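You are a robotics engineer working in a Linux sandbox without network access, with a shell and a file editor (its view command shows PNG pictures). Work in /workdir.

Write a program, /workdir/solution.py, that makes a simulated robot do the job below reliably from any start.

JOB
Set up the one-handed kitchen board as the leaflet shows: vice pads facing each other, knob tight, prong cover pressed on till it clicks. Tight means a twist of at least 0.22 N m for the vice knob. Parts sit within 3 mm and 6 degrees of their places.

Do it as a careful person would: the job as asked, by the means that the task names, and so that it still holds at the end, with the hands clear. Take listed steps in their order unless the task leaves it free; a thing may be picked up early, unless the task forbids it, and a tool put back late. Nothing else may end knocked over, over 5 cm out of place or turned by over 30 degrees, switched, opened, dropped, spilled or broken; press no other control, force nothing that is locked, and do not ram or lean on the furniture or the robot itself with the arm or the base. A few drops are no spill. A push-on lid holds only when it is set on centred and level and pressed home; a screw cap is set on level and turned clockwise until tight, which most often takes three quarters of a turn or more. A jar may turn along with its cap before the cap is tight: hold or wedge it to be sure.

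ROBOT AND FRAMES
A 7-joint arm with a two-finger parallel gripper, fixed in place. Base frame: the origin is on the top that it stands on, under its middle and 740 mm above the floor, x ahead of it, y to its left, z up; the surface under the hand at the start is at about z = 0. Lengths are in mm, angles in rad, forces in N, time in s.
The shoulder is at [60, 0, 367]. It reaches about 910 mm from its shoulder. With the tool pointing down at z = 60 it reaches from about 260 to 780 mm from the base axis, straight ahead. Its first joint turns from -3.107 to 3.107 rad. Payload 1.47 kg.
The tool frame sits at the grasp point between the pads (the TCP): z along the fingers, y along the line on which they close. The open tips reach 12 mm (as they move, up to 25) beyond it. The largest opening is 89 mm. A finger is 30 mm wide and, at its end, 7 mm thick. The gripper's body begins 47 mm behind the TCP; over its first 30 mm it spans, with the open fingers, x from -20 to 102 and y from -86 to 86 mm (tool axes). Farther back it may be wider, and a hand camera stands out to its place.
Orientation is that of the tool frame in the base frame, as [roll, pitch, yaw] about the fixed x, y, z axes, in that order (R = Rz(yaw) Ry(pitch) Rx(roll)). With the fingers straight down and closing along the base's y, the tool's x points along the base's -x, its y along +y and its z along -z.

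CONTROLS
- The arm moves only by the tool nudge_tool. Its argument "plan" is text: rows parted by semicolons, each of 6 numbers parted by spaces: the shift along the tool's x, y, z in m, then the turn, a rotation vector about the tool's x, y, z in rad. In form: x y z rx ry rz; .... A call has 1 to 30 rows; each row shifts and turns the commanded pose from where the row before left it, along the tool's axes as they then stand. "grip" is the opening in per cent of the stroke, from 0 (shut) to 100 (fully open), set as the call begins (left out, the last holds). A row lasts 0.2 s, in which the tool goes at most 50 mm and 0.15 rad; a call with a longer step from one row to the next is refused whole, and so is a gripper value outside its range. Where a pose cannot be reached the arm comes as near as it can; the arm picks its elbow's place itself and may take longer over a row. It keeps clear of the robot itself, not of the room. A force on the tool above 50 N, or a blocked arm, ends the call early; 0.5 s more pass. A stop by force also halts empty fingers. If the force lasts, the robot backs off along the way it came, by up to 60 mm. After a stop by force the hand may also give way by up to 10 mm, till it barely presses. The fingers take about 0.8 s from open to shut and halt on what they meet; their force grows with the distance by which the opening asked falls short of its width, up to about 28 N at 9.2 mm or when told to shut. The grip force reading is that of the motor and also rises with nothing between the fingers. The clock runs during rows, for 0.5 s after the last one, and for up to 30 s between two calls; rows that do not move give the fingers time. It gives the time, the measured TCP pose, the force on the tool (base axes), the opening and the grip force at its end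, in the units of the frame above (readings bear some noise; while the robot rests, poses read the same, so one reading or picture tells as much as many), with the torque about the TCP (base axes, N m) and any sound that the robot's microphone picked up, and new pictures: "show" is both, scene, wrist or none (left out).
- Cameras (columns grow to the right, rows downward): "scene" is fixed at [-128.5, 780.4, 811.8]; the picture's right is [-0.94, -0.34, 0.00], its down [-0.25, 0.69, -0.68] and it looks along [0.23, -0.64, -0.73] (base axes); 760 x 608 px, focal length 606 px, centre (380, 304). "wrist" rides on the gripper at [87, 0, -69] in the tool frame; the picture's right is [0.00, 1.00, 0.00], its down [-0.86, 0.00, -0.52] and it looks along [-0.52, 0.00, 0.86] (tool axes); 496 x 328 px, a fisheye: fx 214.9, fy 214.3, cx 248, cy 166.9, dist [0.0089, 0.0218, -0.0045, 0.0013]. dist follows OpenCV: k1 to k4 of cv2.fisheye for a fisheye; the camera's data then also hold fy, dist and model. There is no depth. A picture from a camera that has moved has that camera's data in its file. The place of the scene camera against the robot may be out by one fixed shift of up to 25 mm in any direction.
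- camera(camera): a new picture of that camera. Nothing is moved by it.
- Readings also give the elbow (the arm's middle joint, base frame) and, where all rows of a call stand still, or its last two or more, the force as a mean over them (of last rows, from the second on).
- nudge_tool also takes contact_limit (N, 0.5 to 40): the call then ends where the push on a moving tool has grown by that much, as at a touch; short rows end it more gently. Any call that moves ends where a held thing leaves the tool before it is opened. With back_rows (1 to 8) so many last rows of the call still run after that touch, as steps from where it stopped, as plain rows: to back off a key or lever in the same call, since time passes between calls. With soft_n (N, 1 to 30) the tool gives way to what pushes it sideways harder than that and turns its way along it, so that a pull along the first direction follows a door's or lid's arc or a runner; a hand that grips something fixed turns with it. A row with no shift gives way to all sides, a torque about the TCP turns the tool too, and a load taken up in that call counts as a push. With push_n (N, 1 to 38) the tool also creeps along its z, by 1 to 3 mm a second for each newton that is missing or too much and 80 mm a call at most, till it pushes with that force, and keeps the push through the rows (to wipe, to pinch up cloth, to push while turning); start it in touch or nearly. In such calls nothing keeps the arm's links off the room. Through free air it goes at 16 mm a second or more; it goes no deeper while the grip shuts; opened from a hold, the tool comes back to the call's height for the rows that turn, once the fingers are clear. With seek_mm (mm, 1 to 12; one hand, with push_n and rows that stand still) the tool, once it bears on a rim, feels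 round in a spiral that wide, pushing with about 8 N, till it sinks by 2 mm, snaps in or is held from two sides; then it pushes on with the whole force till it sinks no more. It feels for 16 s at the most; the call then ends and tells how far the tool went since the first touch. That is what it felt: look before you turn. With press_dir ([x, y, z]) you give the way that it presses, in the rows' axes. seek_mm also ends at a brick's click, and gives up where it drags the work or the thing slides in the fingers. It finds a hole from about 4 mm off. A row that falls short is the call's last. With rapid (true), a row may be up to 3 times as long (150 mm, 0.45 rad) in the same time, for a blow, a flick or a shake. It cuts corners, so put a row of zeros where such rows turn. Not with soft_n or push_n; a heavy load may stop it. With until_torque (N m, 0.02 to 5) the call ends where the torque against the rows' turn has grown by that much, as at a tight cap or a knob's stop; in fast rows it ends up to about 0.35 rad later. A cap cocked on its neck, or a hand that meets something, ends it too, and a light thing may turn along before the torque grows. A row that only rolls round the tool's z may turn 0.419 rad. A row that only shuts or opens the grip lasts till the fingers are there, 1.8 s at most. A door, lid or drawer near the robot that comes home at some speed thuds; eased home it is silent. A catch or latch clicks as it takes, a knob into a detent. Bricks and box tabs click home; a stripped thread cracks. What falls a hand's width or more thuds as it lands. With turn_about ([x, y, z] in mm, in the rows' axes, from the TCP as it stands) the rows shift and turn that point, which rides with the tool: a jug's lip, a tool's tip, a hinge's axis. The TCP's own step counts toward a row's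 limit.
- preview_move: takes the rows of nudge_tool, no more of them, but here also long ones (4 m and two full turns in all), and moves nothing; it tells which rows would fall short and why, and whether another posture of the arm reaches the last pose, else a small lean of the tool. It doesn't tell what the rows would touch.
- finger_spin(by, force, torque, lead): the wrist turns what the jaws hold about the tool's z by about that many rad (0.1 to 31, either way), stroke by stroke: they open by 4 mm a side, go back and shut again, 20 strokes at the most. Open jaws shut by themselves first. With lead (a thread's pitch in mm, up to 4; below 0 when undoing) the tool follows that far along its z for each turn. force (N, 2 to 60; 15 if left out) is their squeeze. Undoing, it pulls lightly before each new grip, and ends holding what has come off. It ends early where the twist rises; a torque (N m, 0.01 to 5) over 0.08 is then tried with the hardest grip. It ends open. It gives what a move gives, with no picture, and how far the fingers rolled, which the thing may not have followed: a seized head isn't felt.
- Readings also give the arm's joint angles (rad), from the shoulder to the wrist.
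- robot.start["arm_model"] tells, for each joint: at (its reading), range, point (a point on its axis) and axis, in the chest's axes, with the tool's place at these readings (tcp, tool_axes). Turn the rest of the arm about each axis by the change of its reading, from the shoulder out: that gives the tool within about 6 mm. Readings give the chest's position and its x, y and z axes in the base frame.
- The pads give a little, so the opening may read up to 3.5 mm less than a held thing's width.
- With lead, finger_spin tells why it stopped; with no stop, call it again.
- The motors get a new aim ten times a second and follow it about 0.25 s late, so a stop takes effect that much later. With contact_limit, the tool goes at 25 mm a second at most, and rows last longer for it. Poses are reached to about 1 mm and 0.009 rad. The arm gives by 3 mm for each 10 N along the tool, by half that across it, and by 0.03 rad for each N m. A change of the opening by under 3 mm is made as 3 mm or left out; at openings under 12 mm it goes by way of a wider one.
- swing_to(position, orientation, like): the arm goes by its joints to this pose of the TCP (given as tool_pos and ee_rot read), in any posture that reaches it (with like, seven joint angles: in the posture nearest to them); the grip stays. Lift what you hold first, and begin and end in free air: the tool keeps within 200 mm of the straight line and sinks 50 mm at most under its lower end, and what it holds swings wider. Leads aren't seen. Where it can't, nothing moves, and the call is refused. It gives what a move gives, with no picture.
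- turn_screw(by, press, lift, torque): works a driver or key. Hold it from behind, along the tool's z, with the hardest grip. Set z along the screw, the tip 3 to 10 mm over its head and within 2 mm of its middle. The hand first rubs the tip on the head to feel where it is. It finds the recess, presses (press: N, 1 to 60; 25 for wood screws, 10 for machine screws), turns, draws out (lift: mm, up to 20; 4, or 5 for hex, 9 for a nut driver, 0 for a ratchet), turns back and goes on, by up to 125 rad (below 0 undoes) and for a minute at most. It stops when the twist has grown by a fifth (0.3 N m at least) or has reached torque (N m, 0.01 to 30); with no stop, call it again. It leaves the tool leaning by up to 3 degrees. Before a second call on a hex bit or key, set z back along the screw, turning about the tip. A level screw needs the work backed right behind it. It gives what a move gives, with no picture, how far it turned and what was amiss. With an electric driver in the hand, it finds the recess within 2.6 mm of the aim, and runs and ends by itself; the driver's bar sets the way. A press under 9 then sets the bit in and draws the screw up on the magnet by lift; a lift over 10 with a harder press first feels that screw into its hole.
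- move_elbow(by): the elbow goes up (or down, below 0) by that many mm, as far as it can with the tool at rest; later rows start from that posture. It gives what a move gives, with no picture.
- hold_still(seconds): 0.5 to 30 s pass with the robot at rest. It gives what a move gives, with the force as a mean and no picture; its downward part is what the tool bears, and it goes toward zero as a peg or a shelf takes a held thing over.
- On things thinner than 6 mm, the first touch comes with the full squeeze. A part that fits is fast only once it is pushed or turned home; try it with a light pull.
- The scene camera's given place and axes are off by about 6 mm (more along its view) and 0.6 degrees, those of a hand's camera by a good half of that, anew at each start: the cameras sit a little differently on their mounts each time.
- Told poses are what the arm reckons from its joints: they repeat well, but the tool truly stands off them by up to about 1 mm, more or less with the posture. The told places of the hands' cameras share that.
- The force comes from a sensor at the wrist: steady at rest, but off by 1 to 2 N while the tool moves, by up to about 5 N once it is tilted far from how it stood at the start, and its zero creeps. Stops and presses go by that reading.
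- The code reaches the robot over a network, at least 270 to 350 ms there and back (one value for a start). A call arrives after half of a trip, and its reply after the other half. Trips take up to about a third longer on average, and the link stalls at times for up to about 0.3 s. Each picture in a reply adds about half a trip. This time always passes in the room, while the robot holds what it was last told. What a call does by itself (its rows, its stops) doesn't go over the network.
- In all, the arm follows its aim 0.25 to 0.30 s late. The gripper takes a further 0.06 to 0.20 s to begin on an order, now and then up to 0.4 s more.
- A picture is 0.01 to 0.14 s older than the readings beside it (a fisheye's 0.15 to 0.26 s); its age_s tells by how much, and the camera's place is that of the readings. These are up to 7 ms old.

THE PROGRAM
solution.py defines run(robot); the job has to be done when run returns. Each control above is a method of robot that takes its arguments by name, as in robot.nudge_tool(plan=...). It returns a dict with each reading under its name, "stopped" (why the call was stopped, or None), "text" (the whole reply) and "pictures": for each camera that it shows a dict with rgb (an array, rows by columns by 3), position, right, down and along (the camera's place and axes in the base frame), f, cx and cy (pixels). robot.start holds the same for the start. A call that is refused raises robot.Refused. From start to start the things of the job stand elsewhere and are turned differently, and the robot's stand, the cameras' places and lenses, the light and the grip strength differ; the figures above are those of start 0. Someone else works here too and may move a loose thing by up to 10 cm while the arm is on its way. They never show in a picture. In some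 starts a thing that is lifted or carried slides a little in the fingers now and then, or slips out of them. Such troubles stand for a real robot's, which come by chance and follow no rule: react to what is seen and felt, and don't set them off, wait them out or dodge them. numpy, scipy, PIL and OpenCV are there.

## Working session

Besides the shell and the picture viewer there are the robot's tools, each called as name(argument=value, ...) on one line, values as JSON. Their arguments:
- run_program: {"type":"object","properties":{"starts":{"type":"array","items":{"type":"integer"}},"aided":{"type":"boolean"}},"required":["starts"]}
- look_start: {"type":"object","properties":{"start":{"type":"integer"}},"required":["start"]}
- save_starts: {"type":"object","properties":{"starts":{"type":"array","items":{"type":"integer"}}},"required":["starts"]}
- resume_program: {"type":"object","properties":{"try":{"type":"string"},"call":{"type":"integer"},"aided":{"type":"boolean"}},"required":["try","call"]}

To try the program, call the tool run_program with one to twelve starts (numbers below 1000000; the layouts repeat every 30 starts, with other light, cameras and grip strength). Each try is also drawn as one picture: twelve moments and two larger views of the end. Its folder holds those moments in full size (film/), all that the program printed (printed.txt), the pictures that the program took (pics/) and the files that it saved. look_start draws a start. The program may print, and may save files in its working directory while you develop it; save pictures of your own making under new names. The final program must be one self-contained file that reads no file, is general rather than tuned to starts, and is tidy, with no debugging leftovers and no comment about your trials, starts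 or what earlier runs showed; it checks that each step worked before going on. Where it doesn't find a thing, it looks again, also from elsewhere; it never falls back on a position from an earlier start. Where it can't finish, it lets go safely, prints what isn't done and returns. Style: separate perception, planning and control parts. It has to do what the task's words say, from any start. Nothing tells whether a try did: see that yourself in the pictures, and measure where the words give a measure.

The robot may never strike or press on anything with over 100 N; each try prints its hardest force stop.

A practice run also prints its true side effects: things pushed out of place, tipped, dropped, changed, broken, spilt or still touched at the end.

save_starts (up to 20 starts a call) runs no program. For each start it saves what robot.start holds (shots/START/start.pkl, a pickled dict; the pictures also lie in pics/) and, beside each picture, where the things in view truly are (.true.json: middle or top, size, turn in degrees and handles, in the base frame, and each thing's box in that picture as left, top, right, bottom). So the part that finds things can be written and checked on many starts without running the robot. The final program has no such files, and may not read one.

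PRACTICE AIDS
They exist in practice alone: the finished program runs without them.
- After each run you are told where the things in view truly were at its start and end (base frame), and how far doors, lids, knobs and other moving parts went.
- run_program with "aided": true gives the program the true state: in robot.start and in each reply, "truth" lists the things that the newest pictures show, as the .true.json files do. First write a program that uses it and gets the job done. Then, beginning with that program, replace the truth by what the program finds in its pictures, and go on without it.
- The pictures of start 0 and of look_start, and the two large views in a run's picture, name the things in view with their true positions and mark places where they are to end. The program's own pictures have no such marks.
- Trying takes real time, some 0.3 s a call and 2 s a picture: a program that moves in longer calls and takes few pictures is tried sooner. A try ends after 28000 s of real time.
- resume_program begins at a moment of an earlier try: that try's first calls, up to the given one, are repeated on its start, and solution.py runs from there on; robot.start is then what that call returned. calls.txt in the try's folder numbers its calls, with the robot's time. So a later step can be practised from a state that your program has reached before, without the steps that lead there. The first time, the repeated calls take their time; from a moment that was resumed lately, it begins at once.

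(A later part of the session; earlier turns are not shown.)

View /workdir/v/a.png

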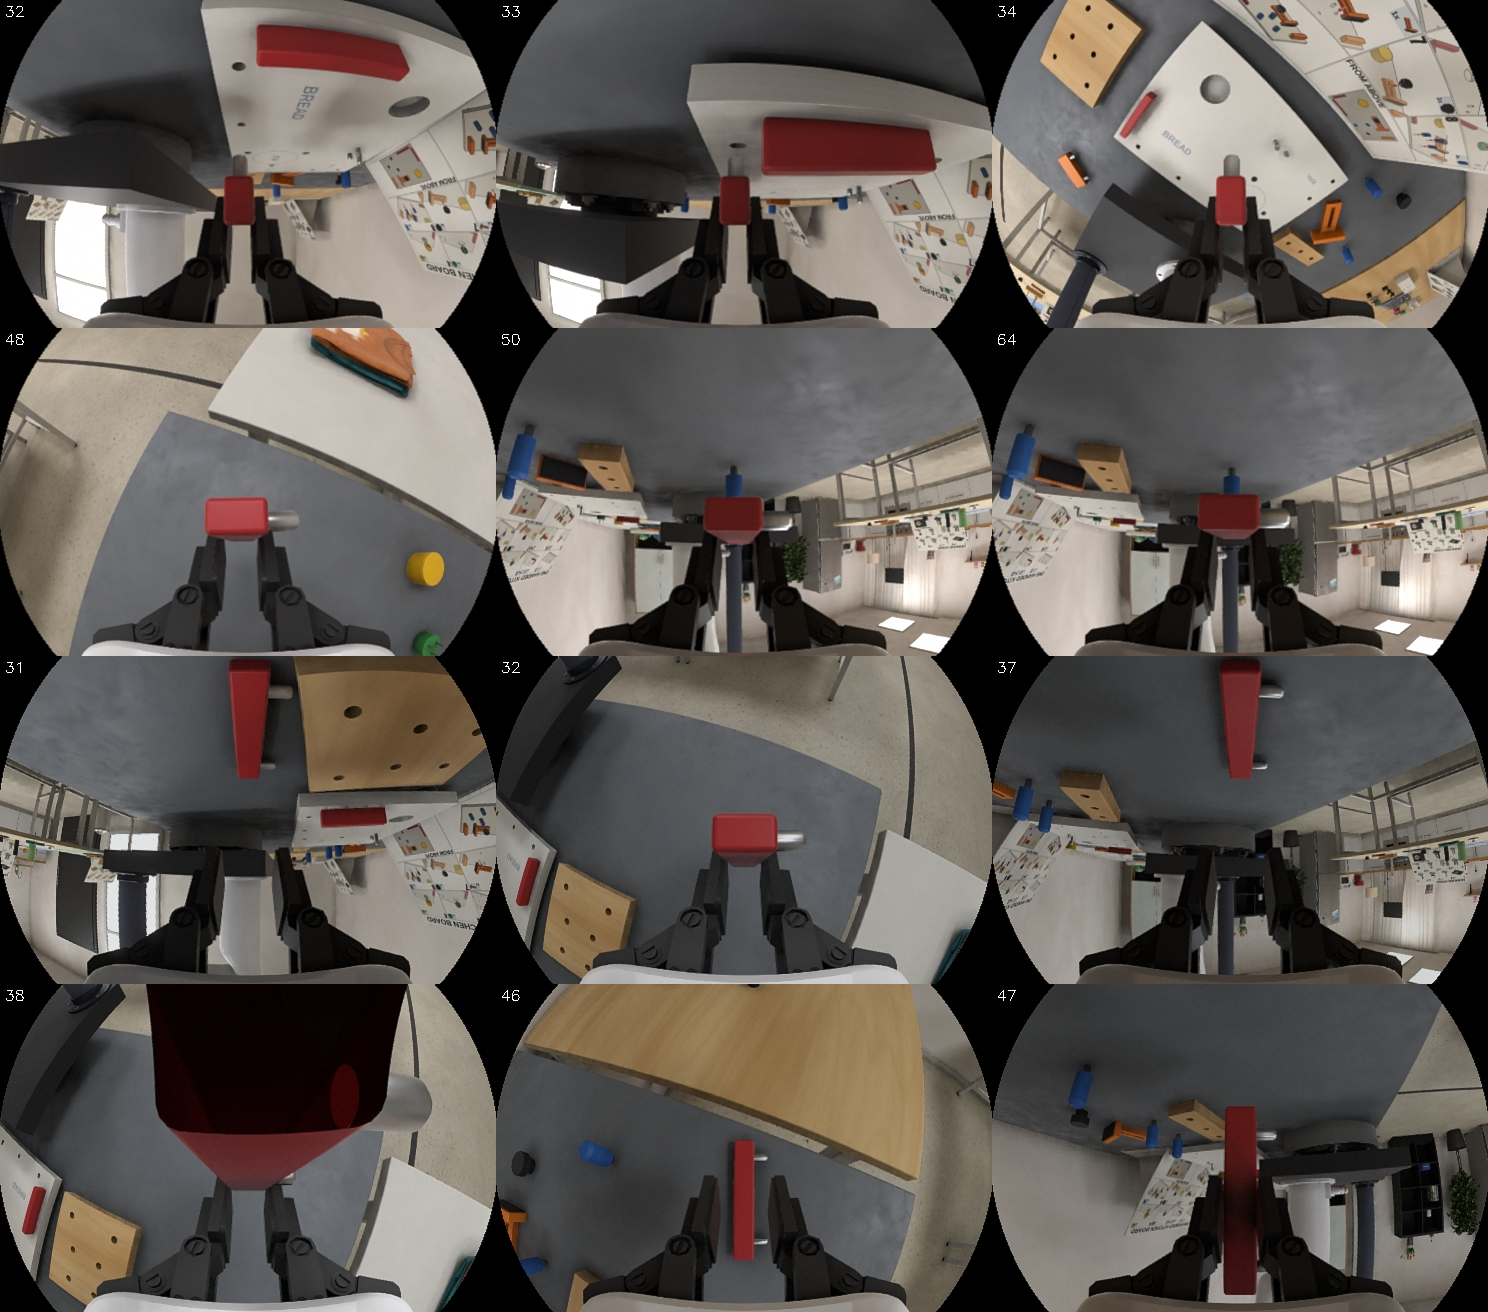

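```bash
cd /workdir && wc -l src/* && cat build.sh && cat src/a_geometry* src/b_robot* src/c_models*
```

```text
   229 src/a_geometry.py
   100 src/b_robot.py
   142 src/c_models.py
   311 src/d_vision.py
   330 src/e_world.py
   172 src/f_motion.py
   271 src/g_grasps.py
   117 src/h_arm.py
   213 src/i_worker.py
   324 src/j_job.py
  2209 total
#!/bin/bash
cd /workdir
if [ "$1" = final ]; then cat src/*.py | grep -v '#D$' > solution.py; else cat src/*.py dev_log.py > solution.py; fi
python -c "import ast;ast.parse(open('solution.py').read())"
"""Set up the one-handed kitchen board as its leaflet shows.

Lengths are in mm and angles in rad; a pose is a 4 x 4 matrix in the base frame.
The file runs from geometry and models over perception and planning to control.
"""
import functools
import itertools
from collections import namedtuple

import cv2
import numpy as np
from scipy.spatial import ConvexHull
from scipy.spatial.transform import Rotation

# =============================================================================
# Geometry
# =============================================================================

PI = np.pi
EX, EY, UP = np.eye(3)


def unit(v):
    v = np.asarray(v, float)
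    return v / np.maximum(np.linalg.norm(v, axis=-1, keepdims=True), 1e-12)


def rot(vector):
    """Rotation matrices for rotation vectors."""
    vector = np.asarray(vector, float)
    return Rotation.from_rotvec(vector.reshape(-1, 3)).as_matrix().reshape(vector.shape + (3,))


def rotvec(matrix):
    return Rotation.from_matrix(matrix.reshape(-1, 3, 3)).as_rotvec().reshape(matrix.shape[:-1])


def about(axis, angle):
    """Rotation matrices about one axis, for any array of angles."""
    return rot(np.asarray(angle, float)[..., None] * axis)


def frame(position=(0, 0, 0), axes=np.eye(3)):
    position, axes = np.asarray(position, float), np.asarray(axes, float)
    pose = np.zeros(np.broadcast_shapes(position.shape[:-1], axes.shape[:-2]) + (4, 4))
    pose[..., :3, :3], pose[..., :3, 3], pose[..., 3, 3] = axes, position, 1
    return pose


def inverse(pose):
    axes = np.swapaxes(pose[..., :3, :3], -1, -2)
    return frame(-(axes @ pose[..., :3, 3:])[..., 0], axes)


def carry(pose, points):
    """Points (n, 3) given in the frames of poses (..., 4, 4), as (..., n, 3)."""
    return points @ np.swapaxes(pose[..., :3, :3], -1, -2) + pose[..., None, :3, 3]


def shifted(pose, by):
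    return frame(pose[..., :3, 3] + by, pose[..., :3, :3])


def nudged(pose, step):
    """The pose shifted by step[:3] and turned on the spot by step[3:6], in outer axes."""
    step = np.asarray(step, float)
    return frame(pose[..., :3, 3] + step[..., :3], rot(step[..., 3:6]) @ pose[..., :3, :3])


def offset(pose, origin):
    """The step that nudges origin into pose."""
    turn = rotvec(pose[..., :3, :3] @ np.swapaxes(origin[..., :3, :3], -1, -2))
    return np.concatenate([pose[..., :3, 3] - origin[..., :3, 3], turn], -1)


def swing_onto(a, b):
    """The smallest rotation that takes direction a to direction b."""
    axis = np.cross(a, b)
    if np.linalg.norm(axis) < 1e-9:
        axis = np.cross(a, EX if abs(a[0]) < 0.9 else EY)
    return rot(unit(axis) * np.arctan2(np.linalg.norm(np.cross(a, b)), np.dot(a, b)))


def spread(half, step):
    """Middles of the equal cells, no longer than step, that fill -half..half."""
    n = max(1, int(np.ceil(2 * half / step)))
    return (np.arange(n) + 0.5) * 2 * half / n - half


class Solid:
    """A box, or a cylinder about its own z, with a colour and a radius on its edges."""

    def __init__(self, pose, half, round_=False, colour=None, fillet=0.0):
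        self.pose, self.half = pose, np.asarray(half, float)
        self.round, self.colour, self.fillet = round_, colour, fillet

    def moved(self, pose):
        return Solid(pose @ self.pose, self.half, self.round, self.colour, self.fillet)

    def grown(self, by):
        return Solid(self.pose, self.half + by, self.round, self.colour, self.fillet)

    def local(self, points):
        return (points - self.pose[:3, 3]) @ self.pose[:3, :3]

    def distance(self, points):
        """Signed distance of points from the surface."""
        p = np.abs(self.local(points))
        if self.round:
            gaps = [np.hypot(p[..., 0], p[..., 1]) - self.half[0], p[..., 2] - self.half[2]]
        else:
            gaps = [p[..., k] - self.half[k] for k in range(3)]
        outside = np.sqrt(sum(np.maximum(g, 0) ** 2 for g in gaps))
        return outside + np.minimum(np.maximum.reduce(gaps), 0)

    def hit(self, origin, rays):
        """Distance along unit rays to the surface; infinite for a miss."""
        o, d = self.local(origin), rays @ self.pose[:3, :3]
        d = np.where(np.abs(d) < 1e-9, 1e-9, d)
        a, b = (-self.half - o) / d, (self.half - o) / d
        near, far = np.minimum(a, b).max(-1), np.maximum(a, b).min(-1)
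        if self.round:
            flat = (d[..., :2] ** 2).sum(-1)
            middle = -(o[..., :2] * d[..., :2]).sum(-1) / flat
            chord = middle ** 2 - ((o[..., :2] ** 2).sum(-1) - self.half[0] ** 2) / flat
            root = np.sqrt(np.maximum(chord, 0))
            near = np.where(chord > 0, np.maximum(near, middle - root), np.inf)
            far = np.minimum(far, middle + root)
        return np.where((near < far) & (near > 0), near, np.inf)

    def reach(self, directions):
        """How far the solid extends along unit directions."""
        d = np.abs(directions @ self.pose[:3, :3])
        if self.round:
            extent = np.hypot(d[..., 0], d[..., 1]) * self.half[0] + d[..., 2] * self.half[2]
        else:
            extent = d @ self.half
        return directions @ self.pose[:3, 3] + extent

    def ring(self, step):
        angle = spread(PI, min(step / self.half[0], PI / 3))
        return np.stack([np.cos(angle), np.sin(angle), 0 * angle], 1)

    def patches(self, step):
        """Middles, normals and areas of small patches that tile the surface."""
        h, faces = self.half, []
        for k, sign in itertools.product([2] if self.round else range(3), (-1, 1)):
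            i, j, normal = (k + 1) % 3, (k + 2) % 3, sign * np.eye(3)[k]
            a, b = np.meshgrid(spread(h[i], step), spread(h[j], step))
            p = np.outer(a, np.eye(3)[i]) + np.outer(b, np.eye(3)[j]) + normal * h[k]
            area = 4 * h[i] * h[j] / len(p)
            if self.round:
                p = p[np.hypot(p[:, 0], p[:, 1]) < h[0]]
            faces.append((p, np.tile(normal, (len(p), 1)), np.full(len(p), area)))
        if self.round:
            ring, levels = self.ring(step), spread(h[2], step)
            area = np.full(len(ring), 4 * PI * h[0] * h[2] / len(ring) / len(levels))
            faces += [(ring * h[0] + z * UP, ring, area) for z in levels]
        points, normals, areas = (np.concatenate(column) for column in zip(*faces))
        return carry(self.pose, points), normals @ self.pose[:3, :3].T, areas

    def edges(self, step, eye=None):
        """Points and tangents along the edges, with a cylinder's two outlines as eye sees them."""
        h, lines = self.half, []
        if self.round:
            ring = self.ring(step)
            lines += [(ring * h[0] + z * UP, np.cross(UP, ring)) for z in (-h[2], h[2])]
            x, y, _ = (0, 0, 0) if eye is None else self.local(eye)
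            if np.hypot(x, y) > h[0]:
                z = spread(h[2], step)
                for side in (-1, 1):
                    radial = about(UP, np.arctan2(y, x) + side * np.arccos(h[0] / np.hypot(x, y)))[:, 0]
                    lines.append((radial * h[0] + np.outer(z, UP), np.tile(UP, (len(z), 1))))
        else:
            for k, a, b in itertools.product(range(3), (-1, 1), (-1, 1)):
                along, t = np.eye(3)[k], spread(h[k], step)
                lines.append((np.roll([0, a, b], k) * h + np.outer(t, along), np.tile(along, (len(t), 1))))
        points, tangents = (np.concatenate(column) for column in zip(*lines))
        return carry(self.pose, points), tangents @ self.pose[:3, :3].T

    def cloud(self, step):
        """Points all over the surface, edges and corners included."""
        points = [self.patches(step)[0], self.edges(step)[0]]
        if not self.round:
            points.append(carry(self.pose, np.array(list(itertools.product((-1, 1), repeat=3))) * self.half))
        return np.concatenate(points)


def box(x, y, z, colour=None, fillet=0.0):
    """A box from its ranges along x, y and z."""
    ranges = np.array([x, y, z], float)
    return Solid(frame(ranges.mean(1)), np.ptp(ranges, axis=1) / 2, False, colour, fillet)


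def cylinder(diameter, z, colour=None, at=(0, 0), fillet=0.0):
    half = (diameter / 2, diameter / 2, (z[1] - z[0]) / 2)
    return Solid(frame((*at, np.mean(z))), half, True, colour, fillet)


def placed(solids, pose):
    return [solid.moved(pose) for solid in solids]


def first_hit(solids, origin, rays):
    """Distance to the nearest solid along each ray, and that solid's index (-1 for none)."""
    depth, index = np.full(rays.shape[:-1], 1e6), np.full(rays.shape[:-1], -1)
    for k, solid in enumerate(solids):
        line = solid.pose[:3, 3] - origin
        along = (rays * line).sum(-1)
        if ((line ** 2).sum(-1) - np.maximum(along, 0) ** 2 < solid.half @ solid.half).any():
            hit = solid.hit(origin, rays)
            depth, index = np.minimum(depth, hit), np.where(hit < depth, k, index)
    return depth, index


def clearance(solids, points, limit=60.0):
    """Distance of each point from the nearest solid, up to a limit."""
    flat = points.reshape(-1, 3)
    nearest, columns = np.full(len(flat), float(limit)), flat.T.copy()
    least, most = columns.min(1, initial=np.inf), columns.max(1, initial=-np.inf)
    for solid in solids:
        extent = np.abs(solid.pose[:3, :3]) @ solid.half + limit
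        low, high = solid.pose[:3, 3] - extent, solid.pose[:3, 3] + extent
        if (high > least).all() and (low < most).all():
            near = np.nonzero(((columns > low[:, None]) & (columns < high[:, None])).all(0))[0]
            nearest[near] = np.minimum(nearest[near], solid.distance(flat[near]))
    return nearest.reshape(points.shape[:-1])


# =============================================================================
# Model of the robot
# =============================================================================

SHOULDER = np.array([60.0, 0.0, 367.0])
UPPER_ARM = np.array([52.5, 0.0, 293.0])
FOREARM = np.array([-77.5, 0.0, 342.5])
WRIST_OFFSET, HAND_LENGTH = 76.0, 247.0
JOINT_LOW = np.array([-3.054, -2.025, -3.054, -0.052, -3.054, -1.658, -3.054])
JOINT_HIGH = np.array([3.054, 2.059, 3.054, 3.159, 3.054, 3.107, 3.054])
TOOL_FLIP = np.diag([-1.0, -1.0, 1.0])
FULL_OPENING = 88.7
PAD_HALF_WIDTH, PAD_LENGTH = 15.0, 38.0
CAMERA_IN_TOOL = np.array([87.0, 0.0, -69.0])
POINTING_DOWN = np.diag([1.0, -1.0, -1.0])

PLATE = box((-140, 140), (-140, 210), (70, 100))
COLUMN = cylinder(126, (100, 425), at=(60, 0))
POLE = cylinder(70, (100, 1500), at=(-100, 170))
STAND = [PLATE, COLUMN, POLE, cylinder(240, (0, 70)), cylinder(110, (100, 112), at=(-100, 170))]


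def tip_depth(opening):
    """How far the finger tips reach beyond the TCP."""
    return np.sqrt(55.0 ** 2 - (opening / 2 - 9) ** 2) - 30.0


def finger_solids(opening):
    tip, y = tip_depth(opening), opening / 2
    heights, thickness = (0, 20, 36, 46, 52, 57, 75), (7.5, 12, 17, 23, 33, 44)
    return [box((-PAD_HALF_WIDTH, PAD_HALF_WIDTH), (side * y, side * (y + thick)), (tip - high, tip - low))
            for side in (-1, 1) for low, high, thick in zip(heights, heights[1:], thickness)]


def hand_solids(opening):
    """The gripper with its fingers and its camera, in the tool frame."""
    knuckles = max(53.0, opening / 2 + 42)
    return finger_solids(opening) + [
        box((-20, 20), (-knuckles, knuckles), (-90, -47)),
        box((-38, 38), (-60, 60), (-160, -80)),
        box((-65, -38), (-30, 30), (-180, -105)),
        Solid(frame((93, 0, -79), about(EY, -0.544)), (14, 14, 14)),
        box((38, 108), (-12, 12), (-175, -95)),
        cylinder(96, (-HAND_LENGTH, -160))]


@functools.cache
def hand_cloud(opening):
    """Points on the hand's surface, closer together on the fingers."""
    solids = hand_solids(opening)
    points = np.concatenate([s.cloud(np.clip(6 - 0.12 * s.pose[2, 3], 6, 30)) for s in solids])
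    return points[clearance(solids, points, 1) > -0.1]


def link_frames(q):
    """Elbow, wrist and tool frames for joint angles (..., 7)."""
    q = np.asarray(q, float)
    upper = about(UP, q[..., 0]) @ about(EY, q[..., 1]) @ about(UP, q[..., 2])
    elbow = frame(SHOULDER + upper @ UPPER_ARM, upper @ about(EY, q[..., 3]))
    wrist = elbow @ frame(FOREARM, about(UP, q[..., 4]) @ about(EY, q[..., 5]))
    return elbow, wrist, wrist @ frame((-WRIST_OFFSET, 0, HAND_LENGTH), about(UP, q[..., 6]) @ TOOL_FLIP)


def tool_pose(q):
    return link_frames(q)[2]


def solve_arm(tool, last):
    """Joint angles (n, 2 m, 7) for tool poses (n, 4, 4) and angles (n, m) of the last joint.

    Each angle of the last joint leaves two places for the elbow. NaN marks no solution.
    """
    last = np.concatenate([last, last], 1)
    branch = np.repeat([1.0, -1.0], last.shape[1] // 2)
    wrist = (tool[:, :3, :3] @ TOOL_FLIP)[:, None] @ about(UP, -last)
    span = tool[:, None, :3, 3] - HAND_LENGTH * wrist[..., 2] + WRIST_OFFSET * wrist[..., 0] - SHOULDER
    a, b = np.linalg.norm(UPPER_ARM), np.linalg.norm(FOREARM)
    bend = ((span ** 2).sum(-1) - a * a - b * b) / (2 * a * b)
    q4 = np.arccos(np.clip(bend, -1, 1)) + np.arctan2(*UPPER_ARM[::2]) - np.arctan2(*FOREARM[::2])
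    inner = UPPER_ARM + about(EY, q4) @ FOREARM
    lead = np.arctan2(inner[..., 0], inner[..., 2])
    line, hinge = unit(span), wrist[..., 1]
    along = (line * hinge).sum(-1)
    across = unit(hinge - along[..., None] * line)
    c = -along / np.tan(q4 - lead) / np.sqrt(np.maximum(1 - along ** 2, 1e-9))
    s = branch * np.sqrt(np.maximum(1 - c * c, 0))
    ahead = c[..., None] * across + s[..., None] * np.cross(line, across)
    y = np.cross(line, ahead)
    z = np.cos(lead)[..., None] * line - np.sin(lead)[..., None] * ahead
    x = np.cross(y, z)
    sign = np.where(x[..., 2] < 0, 1.0, -1.0)
    rest = np.swapaxes(np.stack([x, y, z], -1) @ about(EY, q4), -1, -2) @ wrist
    q = np.stack([np.arctan2(sign * z[..., 1], sign * z[..., 0]), sign * np.arccos(np.clip(z[..., 2], -1, 1)),
                  np.arctan2(sign * y[..., 2], -sign * x[..., 2]), q4,
                  np.arctan2(-rest[..., 0, 1], rest[..., 1, 1]),
                  np.arctan2(-rest[..., 2, 0], rest[..., 2, 2]), last], -1)
    q[(np.abs(bend) > 1) | (np.abs(c) > 1)] = np.nan
    return q


# =============================================================================
# Models of the board, its parts and their surroundings
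# =============================================================================

def sphere_directions(n):
    z, angle = spread(1.0, 2.0 / n), np.arange(n) * PI * (3 - np.sqrt(5))
    return np.stack([np.sqrt(1 - z * z) * np.cos(angle), np.sqrt(1 - z * z) * np.sin(angle), z], 1)


class Shape:
    """Solids together with the patches of their surface that show from each direction."""

    DIRECTIONS = sphere_directions(300)

    def __init__(self, solids, step):
        self.solids = solids
        parts = [s.patches(step * (0.6 if s.colour == 'steel' else 1)) for s in solids]
        points, normals, areas = (np.concatenate(column) for column in zip(*parts))
        colours = np.concatenate([[s.colour] * len(p[0]) for s, p in zip(solids, parts)])
        facing = np.maximum(self.DIRECTIONS @ normals.T, 0)
        rays = np.broadcast_to(self.DIRECTIONS[:, None], facing.shape + (3,))
        lifted, opaque = points + 0.05 * normals, [s for s in solids if s.colour != 'air']
        shown = areas * facing * (first_hit(opaque, lifted, rays)[1] < 0) * (clearance(opaque, lifted) > 0)
        keep = shown.any(0) & (colours != 'air')
        self.points, self.colours, self.shown = points[keep], colours[keep], shown[:, keep]
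        self.centre = np.average(points, 0, areas * (colours != 'air'))
        self.radius = np.linalg.norm(points - self.centre, axis=1).max()
        self.cloud = np.concatenate([s.cloud(max(step, 10)) for s in solids])

    def reach(self, directions):
        return np.max([s.reach(directions) for s in self.solids], 0)


class Kind(Shape):
    """A kind of part. Its z points up once it is fitted, and z = 0 is the face it then rests on.

    rests: directions that point up when it lies still, the likeliest first.
    turns: how many turns about its z look alike.
    grips: the solid that the fingers may take, and the axis along which they close on it.
    """

    def __init__(self, name, solids, step, rests, turns, grips):
        super().__init__(solids, step)
        self.name, self.colour, self.grips = name, solids[0].colour, grips
        self.rests = [unit(up) for up in rests]
        self.round = turns > 2
        self.alike = frame(axes=about(UP, np.arange(turns) * 2 * PI / turns))
        self.depth = self.reach(-UP)

    def resting(self, up, places, headings):
        """Poses in which it lies with its middle over the places (n, 3), which are on its support."""
        axes = about(UP, headings) @ swing_onto(up, UP)
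        return frame(places + self.reach(-up) * UP - (axes @ self.centre) * (1, 1, 0), axes)

    def middle(self, pose):
        return pose[..., :3, :3] @ self.centre + pose[..., :3, 3]


def pins(spacing):
    return [cylinder(7, (-13, 0), 'steel', (side * spacing / 2, 0)) for side in (-1, 1)]


def guard(name, length, spacing, grips):
    body = box((-length / 2, length / 2), (-6, 6), (0, 20), 'red', 1.5)
    return Kind(name, [body] + pins(spacing), 5, [UP, EY, -UP, EX], 2, grips)


LONG_GUARD = guard('long bread guard', 120, 84, [(0, 1), (0, 2)])
SHORT_GUARD = guard('short bread guard', 80, 52, [(0, 1), (0, 0), (0, 2)])
GUARDS = (SHORT_GUARD, LONG_GUARD)
HOLDER = Kind('prong holder', [cylinder(40, (0, 27), 'green', fillet=1), cylinder(26, (27, 45), 'air')],
              5, [UP, EX, -UP], 24, [(0, 1)])
COVER = Kind('prong cover', [cylinder(47.6, (0, 36.7), 'yellow', fillet=0.7)], 6, [UP, EX, -UP], 24, [(0, 1)])
FIXED_JAW = Kind('fixed vice jaw', [box((-38, 38), (-8, 8), (0, 34), 'orange', 1.5),
                                    box((-35, 35), (8, 11), (3, 32), 'black')] + pins(52),
                 5, [EY, -EY, UP, -UP, EX, -EX], 1, [(0, 0), (0, 2)])
SLIDING_JAW = Kind('sliding vice jaw', [box((-50.3, 33.7), (-17, 17), (0, 12), 'orange', 0.5),
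                                        box((33.7, 47.5), (-38, 38), (0, 34), 'orange', 1.5),
                                        box((47.5, 50.5), (-35, 35), (3, 32), 'black'),
                                        box((-39, 19), (-4.5, 4.5), (-0.02, 12.02), 'hole')],
                   6, [UP, -EX, (0.26, 0, -1), (0.25, 1, 0), (0.25, -1, 0)], 1, [(0, 1), (1, 1), (0, 2)])
KNOB = Kind('vice knob', [cylinder(35.3, (13, 26.9), 'black'), cylinder(23.6, (0, 13), 'black'),
                          cylinder(35.3, (26.9, 27), 'sheen')], 4, [UP, -UP, (1, 0, -0.5)], 24, [(0, 1)])
PEG = Kind('jar peg', [cylinder(22, (0, 35.5), 'blue'), cylinder(14.6, (35.5, 40), 'blue'), cylinder(9, (-14, 0), 'steel')],
           4, [UP, EX, -UP], 24, [(0, 1)])
LARGE_BLOCK, SMALL_BLOCK = (Kind('parts block', [box((-75, 75), (-half, half), (0, 20), 'wood')], 14, [UP], 2, [])
                            for half in (70, 25))
KIT = {LARGE_BLOCK: 1, SMALL_BLOCK: 1, LONG_GUARD: 1, SHORT_GUARD: 1, HOLDER: 1, COVER: 1, FIXED_JAW: 1,
       SLIDING_JAW: 1, PEG: 3, KNOB: 1}

# The board's frame lies in the middle of its top; x runs from the guards to the vice, y towards the vice side.
BOARD_TOP, BOARD_LENGTH, BOARD_WIDTH = 28.0, 340.0, 220.0
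PEG_HOLES = [(47, -86.8), (47, -7.2), (116, -47)]
PIN_HOLES = [(-127, -94), (-43, -94), (-155, -71), (-155, -19), (150, 86), (150, 34)]
POCKET, STUD, STUD_HEIGHT = (-95, 55), (20, 60), 23.0
BOARD_SLAB = box((-170, 170), (-110, 110), (-16.5, 0), 'white')
BOARD_MARKS = ([BOARD_SLAB] + [cylinder(7.8, (0, 0.02), 'hole', at) for at in PIN_HOLES]
               + [cylinder(9.8, (0, 0.02), 'hole', at) for at in PEG_HOLES] + [cylinder(41, (0, 0.02), 'hole', POCKET)])
BOARD_BODY = [box((-170, 170), (-110, 110), (-BOARD_TOP, 0)), cylinder(8, (0, STUD_HEIGHT), at=STUD),
              cylinder(8, (0, 11), at=(46.5, 60))]


def bordered(half_x, half_y, width, step):
    """A white sheet with a dark band round it."""
    x, y, z = half_x + width, half_y + width, (-0.1, 0)
    bands = [((-x, x), (half_y, y)), ((-x, x), (-y, -half_y)), ((half_x, x), (-half_y, half_y)),
             ((-x, -half_x), (-half_y, half_y))]
    return Shape([box((-half_x, half_x), (-half_y, half_y), z, 'white')] + [box(*b, z, 'dim') for b in bands], step)


BOARD_OUTLINE = bordered(170, 110, 36, 20)

# The leaflet's frame lies in the middle of its lower edge, with y pointing away from the reader.
LEAFLET_SLOPE = frame(axes=about(EX, PI / 2 - 0.47))
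LEAFLET_SHEET = placed([box((-210, 210), (0, 297), (-2, 0), 'white')], LEAFLET_SLOPE)
LEAFLET_BODY = placed([box((-210, 210), (0, 297), (-60, 0))], LEAFLET_SLOPE) + [box((-210, 210), (90, 200), (0, 175))]
LEAFLET_OUTLINE = Shape(placed([box((-210, 210), (0, 30), (-0.1, 0), 'white')]
                               + [box(side * np.array(x), (30, 150), (-0.1, 0), colour) for side in (-1, 1)
                                  for x, colour in (((180, 210), 'white'), ((210, 240), 'dim'))], LEAFLET_SLOPE)
                        + [box((-210, 210), (-25, 0), (0, 0.1), 'dim')], 12)

TABLE = box((-2000, 2000), (-2000, 2000), (-200, 0))
# In the board's frame: the part of the table on which the kit lies, and the wall behind it.
WORK_AREA = box((-590, 590), (-340, 360), (-100, 100))
WALL = box((-3000, 3000), (375, 600), (-100, 2000))


# The leaflet's steps. seat: the part's pose on the board; entry: how far above it the part first meets anything;
# push: the force that takes it home; lean: how far the hand may lean meanwhile; needs: what has to be there first;
# under: what shuts it in later on.
Step = namedtuple('Step', 'kind seat entry push lean needs under', defaults=(12, 1.1, None, None))
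STEPS = [Step(SHORT_GUARD, frame((-155, -45, 0), about(UP, PI / 2)), 13),
         Step(LONG_GUARD, frame((-85, -94, 0)), 13),
         Step(HOLDER, frame((*POCKET, -12)), 12, under=COVER),
         Step(COVER, frame((*POCKET, 1)), 33, push=23, lean=0.3, needs=HOLDER),
         Step(FIXED_JAW, frame((150, 60, 0), about(UP, PI / 2)), 13),
         Step(SLIDING_JAW, frame((43.5, 60, 0)), STUD_HEIGHT, under=KNOB),
         Step(KNOB, frame((*STUD, 12)), STUD_HEIGHT - 12, push=5, lean=0.1, needs=SLIDING_JAW)]
STEPS += [Step(PEG, frame((*hole, 0)), 14) for hole in PEG_HOLES]
THREAD_PITCH, TIGHT = 1.25, 0.22
```

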